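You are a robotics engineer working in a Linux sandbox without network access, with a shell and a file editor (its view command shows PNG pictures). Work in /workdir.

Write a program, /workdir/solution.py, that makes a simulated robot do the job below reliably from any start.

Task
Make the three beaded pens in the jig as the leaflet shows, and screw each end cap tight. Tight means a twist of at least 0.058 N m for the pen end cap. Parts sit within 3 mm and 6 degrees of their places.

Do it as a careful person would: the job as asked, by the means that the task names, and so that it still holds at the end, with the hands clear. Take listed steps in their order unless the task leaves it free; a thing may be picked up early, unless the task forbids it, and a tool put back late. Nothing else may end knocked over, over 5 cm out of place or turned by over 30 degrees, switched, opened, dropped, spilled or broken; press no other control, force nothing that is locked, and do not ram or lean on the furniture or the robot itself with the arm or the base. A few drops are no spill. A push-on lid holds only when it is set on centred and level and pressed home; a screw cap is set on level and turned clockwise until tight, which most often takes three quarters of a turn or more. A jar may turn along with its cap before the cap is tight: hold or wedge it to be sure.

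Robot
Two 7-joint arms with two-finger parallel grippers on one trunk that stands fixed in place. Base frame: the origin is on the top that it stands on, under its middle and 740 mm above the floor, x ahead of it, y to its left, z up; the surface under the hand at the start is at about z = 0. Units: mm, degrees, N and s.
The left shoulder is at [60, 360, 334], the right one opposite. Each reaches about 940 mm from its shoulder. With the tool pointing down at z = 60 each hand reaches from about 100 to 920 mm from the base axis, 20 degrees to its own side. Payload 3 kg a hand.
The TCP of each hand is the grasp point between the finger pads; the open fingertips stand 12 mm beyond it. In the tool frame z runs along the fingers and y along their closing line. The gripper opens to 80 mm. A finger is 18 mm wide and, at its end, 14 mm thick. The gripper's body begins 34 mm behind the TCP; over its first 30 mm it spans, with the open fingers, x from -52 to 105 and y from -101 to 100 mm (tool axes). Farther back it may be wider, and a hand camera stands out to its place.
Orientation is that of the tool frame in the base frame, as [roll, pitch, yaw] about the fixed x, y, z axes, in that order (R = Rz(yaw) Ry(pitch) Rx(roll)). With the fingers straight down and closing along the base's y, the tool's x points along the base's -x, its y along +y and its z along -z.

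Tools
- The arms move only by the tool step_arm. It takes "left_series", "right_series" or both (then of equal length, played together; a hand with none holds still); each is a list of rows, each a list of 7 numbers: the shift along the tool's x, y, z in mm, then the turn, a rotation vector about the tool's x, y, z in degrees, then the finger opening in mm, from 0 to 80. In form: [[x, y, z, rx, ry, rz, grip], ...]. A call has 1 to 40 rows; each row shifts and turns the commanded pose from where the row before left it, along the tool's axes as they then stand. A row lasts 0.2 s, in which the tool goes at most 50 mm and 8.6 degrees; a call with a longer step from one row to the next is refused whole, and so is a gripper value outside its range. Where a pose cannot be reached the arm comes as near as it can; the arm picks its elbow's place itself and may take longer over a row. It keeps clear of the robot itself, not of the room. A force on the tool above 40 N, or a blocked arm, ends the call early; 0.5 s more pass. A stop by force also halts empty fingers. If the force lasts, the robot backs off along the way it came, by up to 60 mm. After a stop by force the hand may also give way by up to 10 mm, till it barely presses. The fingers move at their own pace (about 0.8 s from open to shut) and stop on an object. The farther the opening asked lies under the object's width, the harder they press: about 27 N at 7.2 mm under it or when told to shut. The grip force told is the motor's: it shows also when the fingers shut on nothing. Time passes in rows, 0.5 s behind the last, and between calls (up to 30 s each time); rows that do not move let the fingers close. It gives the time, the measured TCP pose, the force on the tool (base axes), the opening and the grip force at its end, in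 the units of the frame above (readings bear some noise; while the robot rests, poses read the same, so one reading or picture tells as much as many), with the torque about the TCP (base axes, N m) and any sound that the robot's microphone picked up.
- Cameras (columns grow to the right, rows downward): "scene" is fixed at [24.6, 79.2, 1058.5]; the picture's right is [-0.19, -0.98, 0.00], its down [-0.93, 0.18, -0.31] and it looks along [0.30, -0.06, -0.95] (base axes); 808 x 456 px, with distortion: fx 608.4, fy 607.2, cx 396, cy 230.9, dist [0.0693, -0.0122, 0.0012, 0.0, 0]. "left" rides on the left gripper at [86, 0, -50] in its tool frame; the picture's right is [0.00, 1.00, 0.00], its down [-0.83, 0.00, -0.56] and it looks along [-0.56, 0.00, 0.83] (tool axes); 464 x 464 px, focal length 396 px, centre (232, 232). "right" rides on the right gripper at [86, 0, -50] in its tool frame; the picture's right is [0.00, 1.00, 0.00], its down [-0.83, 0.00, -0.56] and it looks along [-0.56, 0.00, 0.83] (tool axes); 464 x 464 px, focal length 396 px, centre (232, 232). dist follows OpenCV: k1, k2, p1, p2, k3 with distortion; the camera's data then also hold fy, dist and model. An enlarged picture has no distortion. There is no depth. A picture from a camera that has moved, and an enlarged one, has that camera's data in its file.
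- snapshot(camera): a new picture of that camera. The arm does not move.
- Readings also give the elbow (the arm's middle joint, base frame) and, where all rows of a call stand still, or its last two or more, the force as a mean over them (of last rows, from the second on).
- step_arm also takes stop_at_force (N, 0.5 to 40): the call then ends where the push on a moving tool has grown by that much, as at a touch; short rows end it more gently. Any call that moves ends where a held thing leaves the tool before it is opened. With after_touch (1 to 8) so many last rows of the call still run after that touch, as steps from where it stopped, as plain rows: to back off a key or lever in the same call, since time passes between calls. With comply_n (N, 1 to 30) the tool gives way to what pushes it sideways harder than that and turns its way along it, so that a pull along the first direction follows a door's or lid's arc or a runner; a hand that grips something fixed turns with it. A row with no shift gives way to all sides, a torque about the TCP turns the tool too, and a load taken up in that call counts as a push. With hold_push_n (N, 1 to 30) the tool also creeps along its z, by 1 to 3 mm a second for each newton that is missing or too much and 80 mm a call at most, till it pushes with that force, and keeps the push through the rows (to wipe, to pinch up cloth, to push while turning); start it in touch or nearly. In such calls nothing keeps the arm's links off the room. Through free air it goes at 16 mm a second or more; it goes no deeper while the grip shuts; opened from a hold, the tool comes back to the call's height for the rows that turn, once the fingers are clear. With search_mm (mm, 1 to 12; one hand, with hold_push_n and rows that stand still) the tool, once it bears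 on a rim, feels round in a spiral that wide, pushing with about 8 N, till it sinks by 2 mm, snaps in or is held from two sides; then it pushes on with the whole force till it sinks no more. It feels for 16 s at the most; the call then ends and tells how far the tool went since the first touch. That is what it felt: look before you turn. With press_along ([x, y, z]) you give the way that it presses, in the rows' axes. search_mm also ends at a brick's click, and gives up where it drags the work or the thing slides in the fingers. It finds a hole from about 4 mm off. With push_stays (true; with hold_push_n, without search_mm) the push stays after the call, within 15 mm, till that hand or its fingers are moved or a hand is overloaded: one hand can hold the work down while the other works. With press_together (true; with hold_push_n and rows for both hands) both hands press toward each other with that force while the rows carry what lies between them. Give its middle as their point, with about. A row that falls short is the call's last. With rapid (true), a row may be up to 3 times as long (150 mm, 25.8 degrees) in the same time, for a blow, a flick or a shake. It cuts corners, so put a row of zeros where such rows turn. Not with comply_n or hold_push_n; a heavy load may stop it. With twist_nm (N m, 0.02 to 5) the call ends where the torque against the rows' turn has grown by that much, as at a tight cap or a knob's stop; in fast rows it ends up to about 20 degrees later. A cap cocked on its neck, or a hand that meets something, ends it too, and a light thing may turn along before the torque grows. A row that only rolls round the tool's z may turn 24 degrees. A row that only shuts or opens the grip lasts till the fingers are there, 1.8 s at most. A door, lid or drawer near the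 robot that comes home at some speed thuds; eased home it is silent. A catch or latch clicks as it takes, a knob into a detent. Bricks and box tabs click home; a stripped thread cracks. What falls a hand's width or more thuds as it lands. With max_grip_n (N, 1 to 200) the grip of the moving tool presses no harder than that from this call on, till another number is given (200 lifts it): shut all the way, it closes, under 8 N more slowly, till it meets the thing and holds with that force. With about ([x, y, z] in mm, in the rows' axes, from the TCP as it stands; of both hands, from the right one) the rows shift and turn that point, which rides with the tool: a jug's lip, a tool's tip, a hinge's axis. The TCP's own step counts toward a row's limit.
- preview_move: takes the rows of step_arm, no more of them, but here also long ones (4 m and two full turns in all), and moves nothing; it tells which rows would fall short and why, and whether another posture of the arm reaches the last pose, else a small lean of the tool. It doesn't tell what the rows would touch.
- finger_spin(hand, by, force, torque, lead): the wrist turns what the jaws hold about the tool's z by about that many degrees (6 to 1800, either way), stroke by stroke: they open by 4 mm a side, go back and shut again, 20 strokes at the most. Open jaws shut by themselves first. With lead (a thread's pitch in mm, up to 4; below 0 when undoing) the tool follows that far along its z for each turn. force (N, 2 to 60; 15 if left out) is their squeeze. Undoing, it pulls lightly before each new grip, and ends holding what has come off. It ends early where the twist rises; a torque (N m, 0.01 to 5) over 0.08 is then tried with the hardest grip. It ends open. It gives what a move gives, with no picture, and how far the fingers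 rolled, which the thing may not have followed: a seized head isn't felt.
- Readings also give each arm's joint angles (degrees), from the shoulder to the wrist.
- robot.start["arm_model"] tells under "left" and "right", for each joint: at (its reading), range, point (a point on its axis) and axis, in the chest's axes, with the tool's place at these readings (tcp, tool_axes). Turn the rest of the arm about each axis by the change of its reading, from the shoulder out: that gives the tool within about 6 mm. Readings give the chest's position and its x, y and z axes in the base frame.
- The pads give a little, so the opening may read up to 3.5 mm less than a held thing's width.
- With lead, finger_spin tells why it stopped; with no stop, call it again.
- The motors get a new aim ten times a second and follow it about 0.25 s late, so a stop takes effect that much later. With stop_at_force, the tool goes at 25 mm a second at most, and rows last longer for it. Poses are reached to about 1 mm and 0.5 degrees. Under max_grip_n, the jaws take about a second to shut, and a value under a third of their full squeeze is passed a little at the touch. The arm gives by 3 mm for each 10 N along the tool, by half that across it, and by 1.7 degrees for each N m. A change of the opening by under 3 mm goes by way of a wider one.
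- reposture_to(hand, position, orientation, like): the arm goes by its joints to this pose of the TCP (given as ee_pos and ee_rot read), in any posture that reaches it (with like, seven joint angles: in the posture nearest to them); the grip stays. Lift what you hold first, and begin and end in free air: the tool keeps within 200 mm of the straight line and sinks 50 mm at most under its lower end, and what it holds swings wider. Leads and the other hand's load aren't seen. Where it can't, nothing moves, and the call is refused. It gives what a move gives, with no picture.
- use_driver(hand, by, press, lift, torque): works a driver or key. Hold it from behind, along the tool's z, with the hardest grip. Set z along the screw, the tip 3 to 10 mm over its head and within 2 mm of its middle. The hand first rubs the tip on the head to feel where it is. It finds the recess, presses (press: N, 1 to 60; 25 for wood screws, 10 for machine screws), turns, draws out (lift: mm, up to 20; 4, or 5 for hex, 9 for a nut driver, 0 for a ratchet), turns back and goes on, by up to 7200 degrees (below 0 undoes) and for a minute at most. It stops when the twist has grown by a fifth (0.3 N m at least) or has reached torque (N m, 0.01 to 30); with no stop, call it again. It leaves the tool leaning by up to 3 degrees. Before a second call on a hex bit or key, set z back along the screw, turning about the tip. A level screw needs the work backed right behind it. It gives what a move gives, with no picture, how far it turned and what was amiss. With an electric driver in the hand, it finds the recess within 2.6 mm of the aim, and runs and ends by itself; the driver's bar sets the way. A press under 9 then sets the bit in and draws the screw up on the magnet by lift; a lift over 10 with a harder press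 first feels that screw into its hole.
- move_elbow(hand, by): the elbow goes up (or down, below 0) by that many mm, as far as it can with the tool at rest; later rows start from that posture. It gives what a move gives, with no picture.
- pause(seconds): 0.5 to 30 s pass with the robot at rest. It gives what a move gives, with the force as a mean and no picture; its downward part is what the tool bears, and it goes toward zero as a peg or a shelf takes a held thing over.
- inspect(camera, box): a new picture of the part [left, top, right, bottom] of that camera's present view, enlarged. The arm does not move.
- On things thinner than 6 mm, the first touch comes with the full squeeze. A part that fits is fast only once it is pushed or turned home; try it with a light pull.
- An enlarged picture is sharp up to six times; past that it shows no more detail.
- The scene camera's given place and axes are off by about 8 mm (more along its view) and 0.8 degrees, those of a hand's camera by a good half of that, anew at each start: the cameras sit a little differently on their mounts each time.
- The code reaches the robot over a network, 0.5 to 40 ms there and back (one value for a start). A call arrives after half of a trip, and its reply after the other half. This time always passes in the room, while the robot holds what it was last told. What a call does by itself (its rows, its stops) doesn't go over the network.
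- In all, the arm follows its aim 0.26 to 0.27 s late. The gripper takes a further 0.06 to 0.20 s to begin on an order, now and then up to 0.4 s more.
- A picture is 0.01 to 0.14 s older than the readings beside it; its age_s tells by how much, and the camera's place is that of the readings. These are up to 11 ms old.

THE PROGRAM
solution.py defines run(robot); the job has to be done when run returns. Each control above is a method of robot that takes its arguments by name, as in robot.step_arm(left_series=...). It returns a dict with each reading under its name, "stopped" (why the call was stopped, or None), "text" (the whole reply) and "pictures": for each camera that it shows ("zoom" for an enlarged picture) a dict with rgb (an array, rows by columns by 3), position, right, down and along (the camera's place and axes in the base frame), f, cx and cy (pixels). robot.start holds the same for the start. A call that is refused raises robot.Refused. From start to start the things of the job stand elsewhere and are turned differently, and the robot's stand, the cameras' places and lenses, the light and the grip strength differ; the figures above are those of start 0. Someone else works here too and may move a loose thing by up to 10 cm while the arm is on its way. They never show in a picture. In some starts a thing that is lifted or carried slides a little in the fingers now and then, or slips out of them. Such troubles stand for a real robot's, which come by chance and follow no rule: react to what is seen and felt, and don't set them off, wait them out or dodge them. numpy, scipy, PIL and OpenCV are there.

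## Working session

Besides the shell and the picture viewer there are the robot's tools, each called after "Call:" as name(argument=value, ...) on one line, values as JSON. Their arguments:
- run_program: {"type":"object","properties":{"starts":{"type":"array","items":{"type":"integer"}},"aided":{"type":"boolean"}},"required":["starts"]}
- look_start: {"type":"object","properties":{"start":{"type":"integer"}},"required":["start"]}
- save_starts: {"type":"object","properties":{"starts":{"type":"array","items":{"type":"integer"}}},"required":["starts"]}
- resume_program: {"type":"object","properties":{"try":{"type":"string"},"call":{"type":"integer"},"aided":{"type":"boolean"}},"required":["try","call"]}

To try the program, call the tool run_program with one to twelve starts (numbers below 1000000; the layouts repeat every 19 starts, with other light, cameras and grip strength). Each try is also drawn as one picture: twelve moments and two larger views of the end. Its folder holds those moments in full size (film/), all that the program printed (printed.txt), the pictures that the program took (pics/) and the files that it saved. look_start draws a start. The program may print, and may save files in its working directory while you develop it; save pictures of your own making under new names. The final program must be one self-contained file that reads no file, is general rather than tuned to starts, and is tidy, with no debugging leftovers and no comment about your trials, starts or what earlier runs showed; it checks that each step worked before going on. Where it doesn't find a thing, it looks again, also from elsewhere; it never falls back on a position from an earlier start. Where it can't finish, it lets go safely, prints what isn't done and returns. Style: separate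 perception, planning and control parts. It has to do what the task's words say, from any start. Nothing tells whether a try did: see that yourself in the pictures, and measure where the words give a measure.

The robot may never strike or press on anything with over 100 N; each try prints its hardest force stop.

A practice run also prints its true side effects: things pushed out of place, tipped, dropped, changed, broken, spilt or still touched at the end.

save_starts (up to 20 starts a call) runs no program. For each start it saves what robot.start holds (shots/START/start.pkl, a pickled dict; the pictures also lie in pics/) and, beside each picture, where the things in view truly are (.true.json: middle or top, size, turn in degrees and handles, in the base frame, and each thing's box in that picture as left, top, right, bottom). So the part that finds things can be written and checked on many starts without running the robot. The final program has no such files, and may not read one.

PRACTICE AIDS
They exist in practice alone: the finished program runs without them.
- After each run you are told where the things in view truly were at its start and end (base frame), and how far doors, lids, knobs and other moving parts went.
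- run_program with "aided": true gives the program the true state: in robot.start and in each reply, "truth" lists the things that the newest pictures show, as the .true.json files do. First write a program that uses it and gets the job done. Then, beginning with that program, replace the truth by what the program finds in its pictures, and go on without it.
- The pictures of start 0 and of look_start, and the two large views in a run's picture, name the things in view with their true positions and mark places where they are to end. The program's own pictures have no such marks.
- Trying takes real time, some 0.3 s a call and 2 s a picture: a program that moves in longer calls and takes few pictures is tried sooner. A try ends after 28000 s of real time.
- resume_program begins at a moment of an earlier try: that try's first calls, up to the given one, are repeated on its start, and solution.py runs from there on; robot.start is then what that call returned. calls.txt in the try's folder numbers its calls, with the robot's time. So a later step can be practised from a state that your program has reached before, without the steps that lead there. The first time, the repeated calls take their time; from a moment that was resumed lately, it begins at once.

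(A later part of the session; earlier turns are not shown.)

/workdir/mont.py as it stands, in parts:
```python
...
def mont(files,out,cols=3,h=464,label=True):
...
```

```bash
cd /workdir; ls; ls dev runs; cat dev/base.py; cat dev/kin.py; cat dev/an.py; cat dev/mont.py 2>/dev/null || cat mont.py
```

```text
dev
mont.py
pics
runs
shots
solution.py
start0
tmp
dev:
an.py
base.py
e1.py
e10.py
e2.py
e3.py
e4.py
e5.py
e6.py
e7.py
e8.py
e9.py
kin.py

runs:
002_start1
003_start3
004_start3
005_start0
006_start0
007_start0
008_start0
009_start0
010_start0
011_start0
012_start0
012_start5
013_start0
013_start19
013_start24
013_start5
import time, json, pickle
import numpy as np, cv2
from scipy.spatial.transform import Rotation as Rot
np.set_printoptions(precision=2, suppress=True, linewidth=200)
def rpy(a): return Rot.from_euler('xyz', a, degrees=True).as_matrix()
def Rz(a): return Rot.from_euler('z', a, degrees=True).as_matrix()
def Ry(a): return Rot.from_euler('y', a, degrees=True).as_matrix()
def Rx(a): return Rot.from_euler('x', a, degrees=True).as_matrix()
DOWN=np.diag([-1.,1,-1])
def ori(yaw=0,tilt=0): return Rz(yaw)@DOWN@Ry(tilt)
class Bot:
    def __init__(s, robot):
        s.r=robot; s.last=robot.start; s.grip={h:robot.start[h+'_grip_width'] for h in('left','right')}
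        s.grip={h:min(80,v) for h,v in s.grip.items()}
    def pose(s,h): return np.array(s.last[h+'_ee_pos']), rpy(s.last[h+'_ee_rot'])
    def rows(s,h,p,R,g=None,mm=40,deg=8,start=None):
        p0,R0=start or s.pose(h); g=s.grip[h] if g is None else g
        rv=Rot.from_matrix(R0.T@R).as_rotvec(degrees=True)
        n=int(max(1,np.ceil(np.linalg.norm(p-p0)/mm),np.ceil(np.linalg.norm(rv)/deg)))
        out=[];Rc=R0
        for i in range(n):
            out.append([*(Rc.T@(p-p0)/n),*(rv/n),g]); Rc=Rc@Rot.from_rotvec(rv/n,degrees=True).as_matrix()
        s.grip[h]=g
        return [[float(v) for v in r] for r in out]
    def call(s,name,**k):
        t=time.time(); r=getattr(s.r,name)(**k)
        if 'left_ee_pos' in r or 'right_ee_pos' in r: s.last={**s.last,**r}
        s.dt=time.time()-t
        return r
    def go(s,h,p,R=None,g=None,mm=40,deg=8,quiet=False,**k):
        p=np.array(p,float); R=s.pose(h)[1] if R is None else R
        r=s.call('step_arm',**{h+'_series':s.rows(h,p,R,g,mm,deg)},**k)
        pp,RR=s.pose(h)
        if not quiet: print('go',h,p,'err',pp-p,Rot.from_matrix(RR@R.T).as_rotvec(degrees=True),'F',r[h+'_force'],'w',r[h+'_grip_width'],r[h+'_gripper_force'],'stop',r['stopped'],'t',r['time'],'dt %.1f'%s.dt, list(r['pictures']))
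        return r
    def mv(s,h,p,R=None,g=None,mm=40,deg=8,rest=2,quiet=True,**k):
        p=np.array(p,float); R=s.pose(h)[1] if R is None else R
        rows=s.rows(h,p,R,g,mm,deg); rows+=[[0,0,0,0,0,0,rows[-1][6]]]*rest
        r=s.call('step_arm',**{h+'_series':rows},**k)
        pp,RR=s.pose(h)
        extra={k:v for k,v in r.items() if not k.startswith(('left_','right_','chest','truth','pictures','text','time','stopped','right joints','left joints'))}
        if not quiet or r['stopped'] or np.linalg.norm(pp-p)>1.5 or extra: print('mv',h,p,'err',pp-p,Rot.from_matrix(RR@R.T).as_rotvec(degrees=True),'F',r[h+'_force'],'w',r[h+'_grip_width'],r[h+'_gripper_force'],'stop',r['stopped'],'t',r['time'],extra)
        return r
    def look(s,h,target,R,dist,**k):
        cam=np.array([86,0,-50.]); al=np.array([-.5623,0,.8269])
        return s.mv(h,np.array(target)-R@(cam+al*dist),R,**k)
    def snap(s,h): return s.call('snapshot',camera=h)['pictures'][h]
    def zoom(s,h,c=(232,232),half=58): return s.call('inspect',camera=h,box=[int(c[0]-half),int(c[1]-half),int(c[0]+half),int(c[1]+half)])['pictures']['zoom']
    def up(s):
        for h,y in (('left',380),('right',-380)):
            p=s.pose(h)[0]; s.mv(h,[p[0],p[1],380],ori(),rest=0); s.mv(h,[400,y,380],ori())
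class Bot2(Bot):
    """tracks the commanded pose"""
    def __init__(s,robot):
        super().__init__(robot); s.cmd={h:s.pose(h) for h in('left','right')}; s.log=[]
    def mv(s,h,p,R=None,g=None,mm=40,deg=8,rest=1,quiet=True,**k):
        p=np.array(p,float); R=s.cmd[h][1] if R is None else R
        rows=s.rows(h,p,R,g,mm,deg,start=s.cmd[h]); rows+=[[0,0,0,0,0,0,rows[-1][6]]]*rest
        r=s.call('step_arm',**{h+'_series':rows},**k)
        pp,RR=s.pose(h)
        extra={k:v for k,v in r.items() if not k.startswith(('left_','right_','chest','truth','pictures','text','time','stopped','right joints','left joints','stops so'))}
        s.cmd[h]=(p,R) if not r['stopped'] and np.linalg.norm(pp-p)<8 else (pp,RR)
        if not quiet or r['stopped'] or np.linalg.norm(pp-p)>3 or extra: print('mv',h,p,'err',pp-p,Rot.from_matrix(RR@R.T).as_rotvec(degrees=True),'F',r[h+'_force'],'w',r[h+'_grip_width'],r[h+'_gripper_force'],'stop',r['stopped'],'t',r['time'],extra)
        return r
    def rel(s,h,d,**k): return s.mv(h,s.cmd[h][0]+np.array(d,float),**k)
    def snap(s,h):
        q=s.call('snapshot',camera=h)['pictures'][h]
        if h!='scene':
            p,R=s.pose(h); s.log.append((h,p,R,s.last[h+'_joint angles'],s.last[h+'_grip_width'],{k:v for k,v in q.items() if k!='rgb'})); pickle.dump(s.log,open('log.pkl','wb'))
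        return q
    def fine(s,h,p,tol=0.35,n=5):
        p=np.array(p,float); s.mv(h,p+[0,0,1.5]); s.mv(h,p,rest=0)
        for i in range(n):
            e=p-s.pose(h)[0]
            if np.hypot(*e[:2])<tol: break
            s.rel(h,e*[.8,.8,0],rest=0)
        return p-s.pose(h)[0]
def tr(r,*names):
    return ' '.join('%s %s %s t%s;'%(t['name'][-8:],t['centre'],t['yaw'],t['tilt']) for t in r.get('truth',[]) if any(n in t['name'] for n in names) and t['centre'][2]>50)
def short(r): print({k:v for k,v in r.items() if not k.startswith(('left_','chest','truth','pictures','text','right_j','right_el','right j','stops'))})
class Kin:
    def __init__(s, m, chest):
        s.at=np.radians(m['at']); s.lim=np.radians(m['range']); s.pt=np.array(m['point'])+chest; s.ax=np.array(m['axis']); s.ax/=np.linalg.norm(s.ax,axis=1)[:,None]
        s.tcp=np.array(m['tcp'])+chest; s.R0=np.array(m['tool_axes']).T
        s.K=[np.array([[0,-a[2],a[1]],[a[2],0,-a[0]],[-a[1],a[0],0]]) for a in s.ax]
    def fk(s,q):
        R=np.eye(3);t=np.zeros(3);P=[];A=[]
        for i in range(7):
            P.append(R@s.pt[i]+t);A.append(R@s.ax[i])
            d=q[i]-s.at[i];Ri=np.eye(3)+np.sin(d)*s.K[i]+(1-np.cos(d))*s.K[i]@s.K[i]
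            t=t+R@(s.pt[i]-Ri@s.pt[i]);R=R@Ri
        return R@s.tcp+t,R@s.R0,np.array(P),np.array(A)
    def ik(s,p,R,q,it=60):
        q=np.array(q,float)
        for _ in range(it):
            pp,RR,P,A=s.fk(q)
            e=np.r_[p-pp,200*Rot.from_matrix(R@RR.T).as_rotvec()]
            if np.linalg.norm(e)<0.2: return q,0.
            J=np.vstack([np.cross(A,pp-P).T,200*A.T])
            dq=J.T@np.linalg.solve(J@J.T+100*np.eye(6),e)
            hit=((q<=s.lim[:,0]+1e-6)&(dq<0))|((q>=s.lim[:,1]-1e-6)&(dq>0))
            if hit.any():
                J[:,hit]=0; dq=J.T@np.linalg.solve(J@J.T+100*np.eye(6),e)
            dq*=min(1,0.3/np.abs(dq).max())
            q=np.clip(q+dq,s.lim[:,0],s.lim[:,1])
        return q,np.linalg.norm(e)
import json,glob,cv2,numpy as np
from scipy.spatial.transform import Rotation as Rot
from scipy.optimize import least_squares
np.set_printoptions(precision=2, suppress=True, linewidth=200)
def load(run,n):
    d=glob.glob(f'/workdir/runs/{run}*')[0]
    f=glob.glob(f'{d}/pics/{n}*.png')[0]; j=json.load(open(f[:-4]+'.json'))
    j={k:(np.array(v) if isinstance(v,list) else v) for k,v in j.items()}; j['rgb']=cv2.imread(f)[:,:,::-1].copy(); j['name']=f; return j
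def cam(p,x):
    R=np.array([p['right'],p['down'],p['along']]).T
    u,_,vt=np.linalg.svd(R);R=u@vt
    return p['position']+R@x[:3], R@Rot.from_rotvec(x[3:6],degrees=True).as_matrix()
def ray(p,x,uv):
    c,R=cam(p,x); uv=np.atleast_2d(uv); f=p['f']*(1+(x[6] if len(x)>6 else 0)/100)
    d=np.c_[(uv[:,0]+.5-p['cx'])/f,(uv[:,1]+.5-p['cy'])/f,np.ones(len(uv))]@R.T
    return c,d/np.linalg.norm(d,axis=1)[:,None]
def proj(p,x,P):
    c,R=cam(p,x); q=(np.atleast_2d(P)-c)@R
    return np.c_[p['cx']-.5+p['f']*q[:,0]/q[:,2],p['cy']-.5+p['f']*q[:,1]/q[:,2]]
def calib(ps,nx=6):
    s=cv2.SIFT_create(contrastThreshold=0.02,enable_precise_upscale=True); F=[]
    for p in ps:
        m=np.full((464,464),255,np.uint8); m[345:,:90]=0; m[345:,374:]=0
        F.append(s.detectAndCompute(cv2.cvtColor(p['rgb'],cv2.COLOR_RGB2GRAY),m))
    pairs=[]
    for i in range(len(ps)):
        for j in range(i):
            mm=[a for a,b in cv2.BFMatcher().knnMatch(F[i][1],F[j][1],k=2) if a.distance<0.7*b.distance]
            if len(mm)>5: pairs.append((i,j,np.array([F[i][0][a.queryIdx].pt for a in mm]),np.array([F[j][0][a.trainIdx].pt for a in mm])))
    def res(x):
        out=[]
        for i,j,a,b in pairs:
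            c1,d1=ray(ps[i],x,a);c2,d2=ray(ps[j],x,b);t=c2-c1;t/=np.linalg.norm(t)
            n1=np.cross(t,d1);n2=np.cross(t,d2)
            out.append(400*(n1*d2).sum(1)/np.sqrt((n1**2).sum(1)+(n2**2).sum(1)))
        return out
    x=np.zeros(nx)
    for sc in(4,1.5,0.6,0.3):
        pairs=[(i,j,a[abs(e)<4*sc],b[abs(e)<4*sc]) for (i,j,a,b),e in zip(pairs,res(x)) if (abs(e)<4*sc).sum()>5]
        r=least_squares(lambda x:np.r_[np.concatenate(res(x)),x[:3]/20,x[3:]/2],x,loss='cauchy',f_scale=sc); x=r.x
    print(x,np.sqrt(np.diag(np.linalg.inv(r.jac.T@r.jac)))*0.25)
    print([(i,j,len(e),round(float(np.median(e)),2),round(float(np.median(abs(e))),2)) for (i,j,a,b),e in zip(pairs,res(x))])
    return x
XR=np.array([-0.15,3.03,6.53,-0.06,0.16,-0.03]); XL=np.array([7.,0.59,1.55,0.02,-0.15,0.15])
def ortho(p,x,z,x0,x1,y0,y1,s):
    X,Y=np.meshgrid(np.arange(x1,x0,-1/s),np.arange(y1,y0,-1/s),indexing='ij')
    uv=proj(p,x,np.c_[X.ravel(),Y.ravel(),np.full(X.size,z)]).astype(np.float32).reshape(*X.shape,2)
    im=cv2.remap(p['rgb'],uv[...,0],uv[...,1],cv2.INTER_CUBIC)[:,:,::-1].copy()
    for v in range(int(np.ceil(x0/10))*10,x1,10):
        r=int((x1-v)*s); cv2.line(im,(0,r),(8,r),(0,255,255)); cv2.putText(im,str(v),(10,r+4),0,0.35,(0,255,255))
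    for v in range(int(np.ceil(y0/10))*10,y1,10):
        c=int((y1-v)*s); cv2.line(im,(c,0),(c,8),(0,255,255)); cv2.putText(im,str(v),(c-10,18),0,0.35,(0,255,255))
    return im
def onplane(p,x,uv,z):
    c,d=ray(p,x,np.array(uv,float)); return c+d*((z-c[2])/d[:,2])[:,None]
def tri(obs):
    A=np.zeros((3,3));b=np.zeros(3);L=[]
    for p,x,uv in obs:
        c,d=ray(p,x,np.array(uv,float));M=np.eye(3)-np.outer(d[0],d[0]);A+=M;b+=M@c;L.append((M,c))
    P=np.linalg.solve(A,b); return P,[round(float(np.linalg.norm(M@(P-c))),2) for M,c in L]
import sys,cv2,glob,numpy as np,os
def mont(files,out,cols=3,h=464,label=True):
    ims=[]
    for f in files:
        im=cv2.imread(f) if isinstance(f,str) else f
        s=h/im.shape[0]; im=cv2.resize(im,(int(im.shape[1]*s),h),interpolation=cv2.INTER_AREA if s<1 else cv2.INTER_CUBIC)
        if isinstance(f,str) and label: cv2.putText(im,os.path.basename(f)[:-4],(3,14),0,0.5,(0,255,255),1)
        ims.append(im)
    rows=[np.hstack(ims[i:i+cols]) for i in range(0,len(ims),cols)]
    W=max(r.shape[1] for r in rows)
    cv2.imwrite(out,np.vstack([np.pad(r,((0,0),(0,W-r.shape[1]),(0,0))) for r in rows]))
if __name__=='__main__':
    d=sys.argv[1]
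    if not os.path.isdir(d): d=sorted(glob.glob('/workdir/runs/*'))[-1] if d=='last' else glob.glob(f'/workdir/runs/{d}*')[0]
    cols=int(sys.argv[2]); h=int(sys.argv[3]); fs=[]
    for p in sys.argv[4:]: fs+=sorted(glob.glob(f'{d}/pics/{p}*.png')) or sorted(glob.glob(f'{d}/{p}*.png'))
    mont(fs,'/workdir/tmp/a.png',cols,h)
```

```bash
cd /workdir; cat dev/e10.py; ls shots/0 shots/0/pics; cat shots/0/pics/*scene*.true.json | head -80
```

```text
def run(robot):
    b=Bot2(robot); h='right'
    def mom(n=6):
        m=[b.call('pause',seconds=0.5)[h+'_moment'][2] for i in range(n)]
        return '%.3f+-%.3f'%(np.mean(m),np.std(m))
    P=min([t['centre'] for t in robot.start['truth'] if 'cap' in t['name']],key=lambda c:np.hypot(c[0]-260,c[1]))[:2]
    b.up()
    b.mv('left',[300,620,330],ori(45))
    b.mv(h,[380,-225,200],ori(),g=14)
    b.fine(h,[380,-225,155]); b.rel(h,[0,0,-29],mm=10)
    b.rel(h,[0,0,0],g=0,rest=2)
    b.mv(h,[380,-225,190],mm=20)
    b.mv(h,[343,-100,200],ori(0),rest=0)
    b.fine(h,[343,70,172])
    b.rel(h,[0,0,-46],mm=3,stop_at_force=4)
    b.mv(h,b.pose(h)[0],g=14,rest=2)
    b.rel(h,[0,0,70])
    b.mv(h,[*P,200],ori(0),g=24)
    b.mv(h,[*P,40])
    b.fine(h,[*P,14])
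    b.rel(h,[0,0,0],g=0,rest=2,max_grip_n=15); off=b.pose(h)[0]-[*P,0]
    b.mv(h,[*P,200])
    b.mv(h,[343,70,175],ori(0)); b.zoom(h,(232,350),80)
    print('fine',b.fine(h,[343+off[0],70,166]))
    r=b.rel(h,[0,0,-10],mm=1,stop_at_force=3)
    print('cap bottom',b.pose(h)[0][2]-off[2])
    if b.pose(h)[0][2]-off[2]>147:
        r=b.call('step_arm',right_series=[[0,0,0,0,0,0,0]]*2,hold_push_n=5,search_mm=2); short(r)
    b.zoom(h,(232,350),80)
    r=b.call('snapshot',camera=h); print(tr(r,'pink pen','cap'))
    var=int(robot.start['pictures']['left']['rgb'].sum())%3
    tq=[0.05,0.07,0.08][var]
    def st(r):
        c=[t for t in r['truth'] if 'cap' in t['name'] and t['centre'][2]>50][0]; p=[t for t in r['truth'] if 'pink pen' in t['name']][0]
        return int(p['yaw']),int((c['yaw']-p['yaw'])%360)
    for k in range(3):
        r=b.call('finger_spin',hand=h,by=1440,force=20,torque=tq,lead=0.7); print('SPIN',tq,r['stopped'],r['fingers rolled'],r['strokes'],r['time'])
        r2=b.call('snapshot',camera=h); print('ST',st(r2))
        if r['stopped']: break
    b.call('step_arm',right_series=[[0,0,0,0,0,0,0]],max_grip_n=200)
    log=[]
    for k in range(24):
        r=b.call('step_arm',right_series=[[0,0,0,0,0,1.2,0]]); log.append((*st(r),r[h+'_moment'][2]))
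        if len(log)>5 and np.mean([x[2] for x in log[-6:]])>0.066: break
    print('CW',r[h+'_gripper_force'],log)
    b.call('step_arm',right_series=[[0,0,0,0,0,0,22]]); r=b.call('pause',seconds=1); print('ST',st(r))
    b.call('step_arm',right_series=[[0,0,0,0,0,0,0]]); log=[]
    for k in range(50):
        r=b.call('step_arm',right_series=[[0,0,0,0,0,-1.5,0]]); log.append((*st(r),r[h+'_moment'][2]))
    print('CCW',log)
    print(' '*2500)
shots/0:
pics
start.pkl

shots/0/pics:
000_left.json
000_left.png
000_left.true.json
000_right.json
000_right.png
000_right.true.json
000_scene.json
000_scene.png
000_scene.true.json
{"time_s": 0.0, "things": [{"name": "pen beading jig", "centre": [335.0, 10.0, 24.0], "size": [190.0, 85.0, 48.0], "yaw": -90.0, "tilt": 0, "foot_top_z": [0.0, 48.0], "box": [360, 201, 471, 263]}, {"name": "pink pen barrel", "centre": [380.0, -225.0, 77.0], "size": [12.0, 13.0, 138.0], "yaw": -90.0, "tilt": 0, "foot_top_z": [8.0, 146.0], "box": [535, 156, 553, 185]}, {"name": "round green bead", "centre": [211.0, 199.0, 7.0], "size": [17.0, 17.0, 15.0], "yaw": 166.0, "tilt": 0, "foot_top_z": [0.0, 15.0], "box": [318, 311, 328, 321]}, {"name": "daisy bead", "centre": [447.0, 333.0, 11.0], "size": [22.0, 10.0, 22.0], "yaw": -155.0, "tilt": 0, "foot_top_z": [0.0, 22.0], "box": [227, 198, 238, 210]}, {"name": "round pink bead", "centre": [189.0, 296.0, 7.0], "size": [17.0, 17.0, 15.0], "yaw": -101.0, "tilt": 0, "foot_top_z": [0.0, 15.0], "box": [264, 333, 274, 343]}, {"name": "teal pen barrel", "centre": [380.0, -285.0, 77.0], "size": [12.0, 13.0, 138.0], "yaw": -90.0, "tilt": 0, "foot_top_z": [8.0, 146.0], "box": [567, 150, 590, 179]}, {"name": "round orange bead", "centre": [220.0, 130.0, 7.0], "size": [17.0, 17.0, 15.0], "yaw": 119.0, "tilt": 0, "foot_top_z":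 [0.0, 15.0], "box": [356, 300, 365, 309]}, {"name": "wooden barrel bead", "centre": [195.0, -9.0, 11.0], "size": [18.0, 18.0, 22.0], "yaw": 16.0, "tilt": 0, "foot_top_z": [0.0, 22.0], "box": [436, 298, 446, 309]}, {"name": "round blue bead", "centre": [344.0, 284.0, 15.0], "size": [17.0, 17.0, 15.0], "yaw": -63.0, "tilt": 0, "foot_top_z": [8.0, 23.0], "box": [260, 246, 270, 256]}, {"name": "black pen barrel", "centre": [380.0, -165.0, 77.0], "size": [12.0, 13.0, 138.0], "yaw": -90.0, "tilt": 0, "foot_top_z": [8.0, 146.0], "box": [502, 162, 517, 190]}, {"name": "round red bead", "centre": [390.0, 422.0, 7.0], "size": [17.0, 17.0, 15.0], "yaw": 56.0, "tilt": 0, "foot_top_z": [0.0, 15.0], "box": [183, 238, 192, 246]}, {"name": "gold lantern bead", "centre": [213.0, 395.0, 11.0], "size": [21.0, 21.0, 22.0], "yaw": -13.0, "tilt": 0, "foot_top_z": [0.0, 22.0], "box": [203, 329, 216, 341]}, {"name": "round purple bead", "centre": [416.0, 111.0, 7.0], "size": [17.0, 17.0, 15.0], "yaw": -123.0, "tilt": 0, "foot_top_z": [0.0, 15.0], "box": [350, 195, 359, 204]}, {"name": "pen end cap", "centre": [260.0, 2.0, 8.0], "size": [13.0, 13.0, 15.0], "yaw": -157.0, "tilt": 0, "foot_top_z": [0.0, 15.0], "box": [424, 266, 432, 274]}, {"name": "pen end cap", "centre": [205.0, -112.0, 8.0], "size": [13.0, 13.0, 15.0], "yaw": 154.0, "tilt": 0, "foot_top_z": [0.0, 15.0], "box": [493, 284, 501, 293]}, {"name": "pen end cap", "centre": [460.0, -444.0, 8.0], "size": [13.0, 13.0, 15.0], "yaw": 122.0, "tilt": 0, "foot_top_z": [0.0, 15.0], "box": [634, 125, 643, 134]}]}
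```

```bash
cd /workdir; python3 - <<'E'
import sys; sys.path.insert(0,'.')
from mont import mont
mont([f'shots/{i}/pics/000_scene.png' for i in range(0,10)],'tmp/a.png',2,380,False)
mont([f'shots/{i}/pics/000_scene.png' for i in range(10,19)],'tmp/b.png',2,380,False)
E
ls runs/003_start3/pics runs/004_start3/pics runs/005_start0/pics runs/006_start0/pics runs/007_start0/pics | head -150
```

```text
runs/003_start3/pics:
000_left.json
000_left.png
000_right.json
000_right.png
000_scene.json
000_scene.png
001_zoom.json
001_zoom.png
002_zoom.json
002_zoom.png
003_zoom.json
003_zoom.png
004_zoom.json
004_zoom.png
005_zoom.json
005_zoom.png
006_zoom.json
006_zoom.png
007_zoom.json
007_zoom.png
008_zoom.json
008_zoom.png

runs/004_start3/pics:
000_left.json
000_left.png
000_right.json
000_right.png
000_scene.json
000_scene.png
006_right.json
006_right.png
008_right.json
008_right.png
009_zoom.json
009_zoom.png
011_left.json
011_left.png
014_left.json
014_left.png
015_zoom.json
015_zoom.png
016_scene.json
016_scene.png
018_left.json
018_left.png
020_left.json
020_left.png

runs/005_start0/pics:
000_left.json
000_left.png
000_right.json
000_right.png
000_scene.json
000_scene.png
037_scene.json
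037_scene.png
038_right.json
038_right.png
040_right.json
040_right.png
041_scene.json
041_scene.png
044_right.json
044_right.png
045_zoom.json
045_zoom.png
047_right.json
047_right.png

runs/006_start0/pics:
000_left.json
000_left.png
000_right.json
000_right.png
000_scene.json
000_scene.png
013_right.json
013_right.png
015_right.json
015_right.png
018_right.json
018_right.png
020_right.json
020_right.png
021_zoom.json
021_zoom.png
024_right.json
024_right.png
025_zoom.json
025_zoom.png
026_zoom.json
026_zoom.png
031_right.json
031_right.png
032_zoom.json
032_zoom.png
039_left.json
039_left.png
041_left.json
041_left.png
047_left.json
047_left.png
048_zoom.json
048_zoom.png
050_left.json
050_left.png
051_zoom.json
051_zoom.png
054_left.json
054_left.png
055_zoom.json
055_zoom.png
060_left.json
060_left.png
061_zoom.json
061_zoom.png
063_left.json
063_left.png
064_zoom.json
064_zoom.png

runs/007_start0/pics:
000_left.json
000_left.png
000_right.json
000_right.png
000_scene.json
000_scene.png
022_right.json
022_right.png
025_right.json
025_right.png
027_right.json
027_right.png
029_right.json
029_right.png
032_right.json
032_right.png
034_right.json
034_right.png
036_right.json
036_right.png
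038_right.json
038_right.png
041_right.json
041_right.png
043_right.json
```

View /workdir/tmp/a.png

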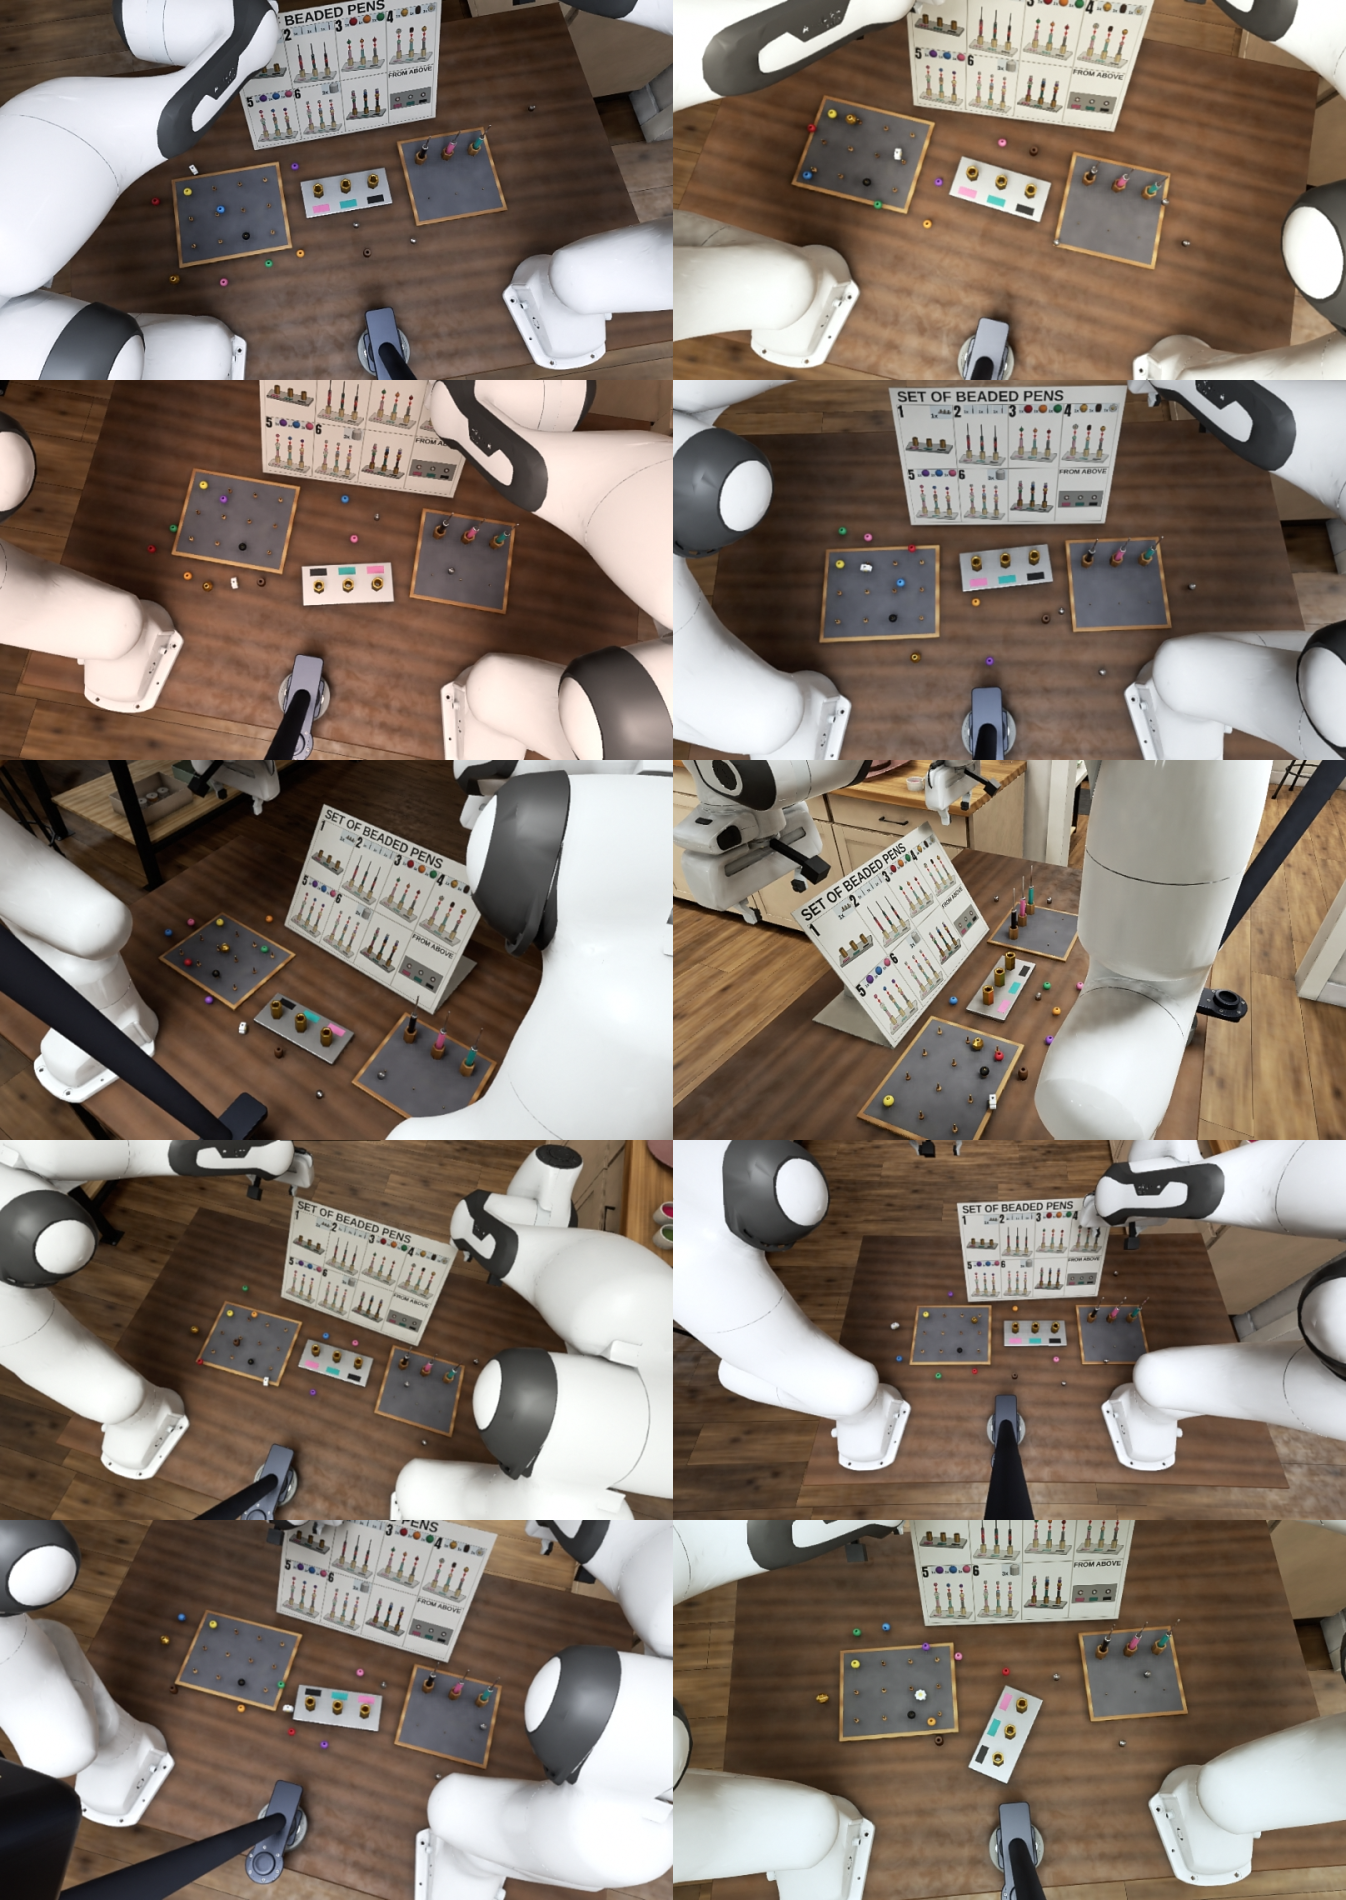

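```bash
cd /workdir; python3 mont.py 006 4 400 0[1-6]; cp tmp/a.png tmp/b.png; python3 mont.py 008 4 400 0[1-9] ; ls runs/008_start0/pics/*.png runs/009_start0/pics/*.png runs/010_start0/pics/*.png | xargs -n1 basename | tr '\n' ' '
```

```text
000_left.png 000_right.png 000_scene.png 011_right.png 014_right.png 018_right.png 019_left.png 022_right.png 023_left.png 026_right.png 031_right.png 035_right.png 036_zoom.png 038_right.png 039_zoom.png 040_left.png 041_zoom.png 043_right.png 044_left.png 048_right.png 052_right.png 056_right.png 057_zoom.png 059_right.png 060_zoom.png 061_left.png 062_zoom.png 065_right.png 066_left.png 069_right.png 000_left.png 000_right.png 000_scene.png 031_right.png 043_right.png 056_right.png 057_zoom.png 062_right.png 065_zoom.png 068_zoom.png 070_zoom.png 071_right.png 074_zoom.png 076_right.png 077_zoom.png 072_right.png 
```

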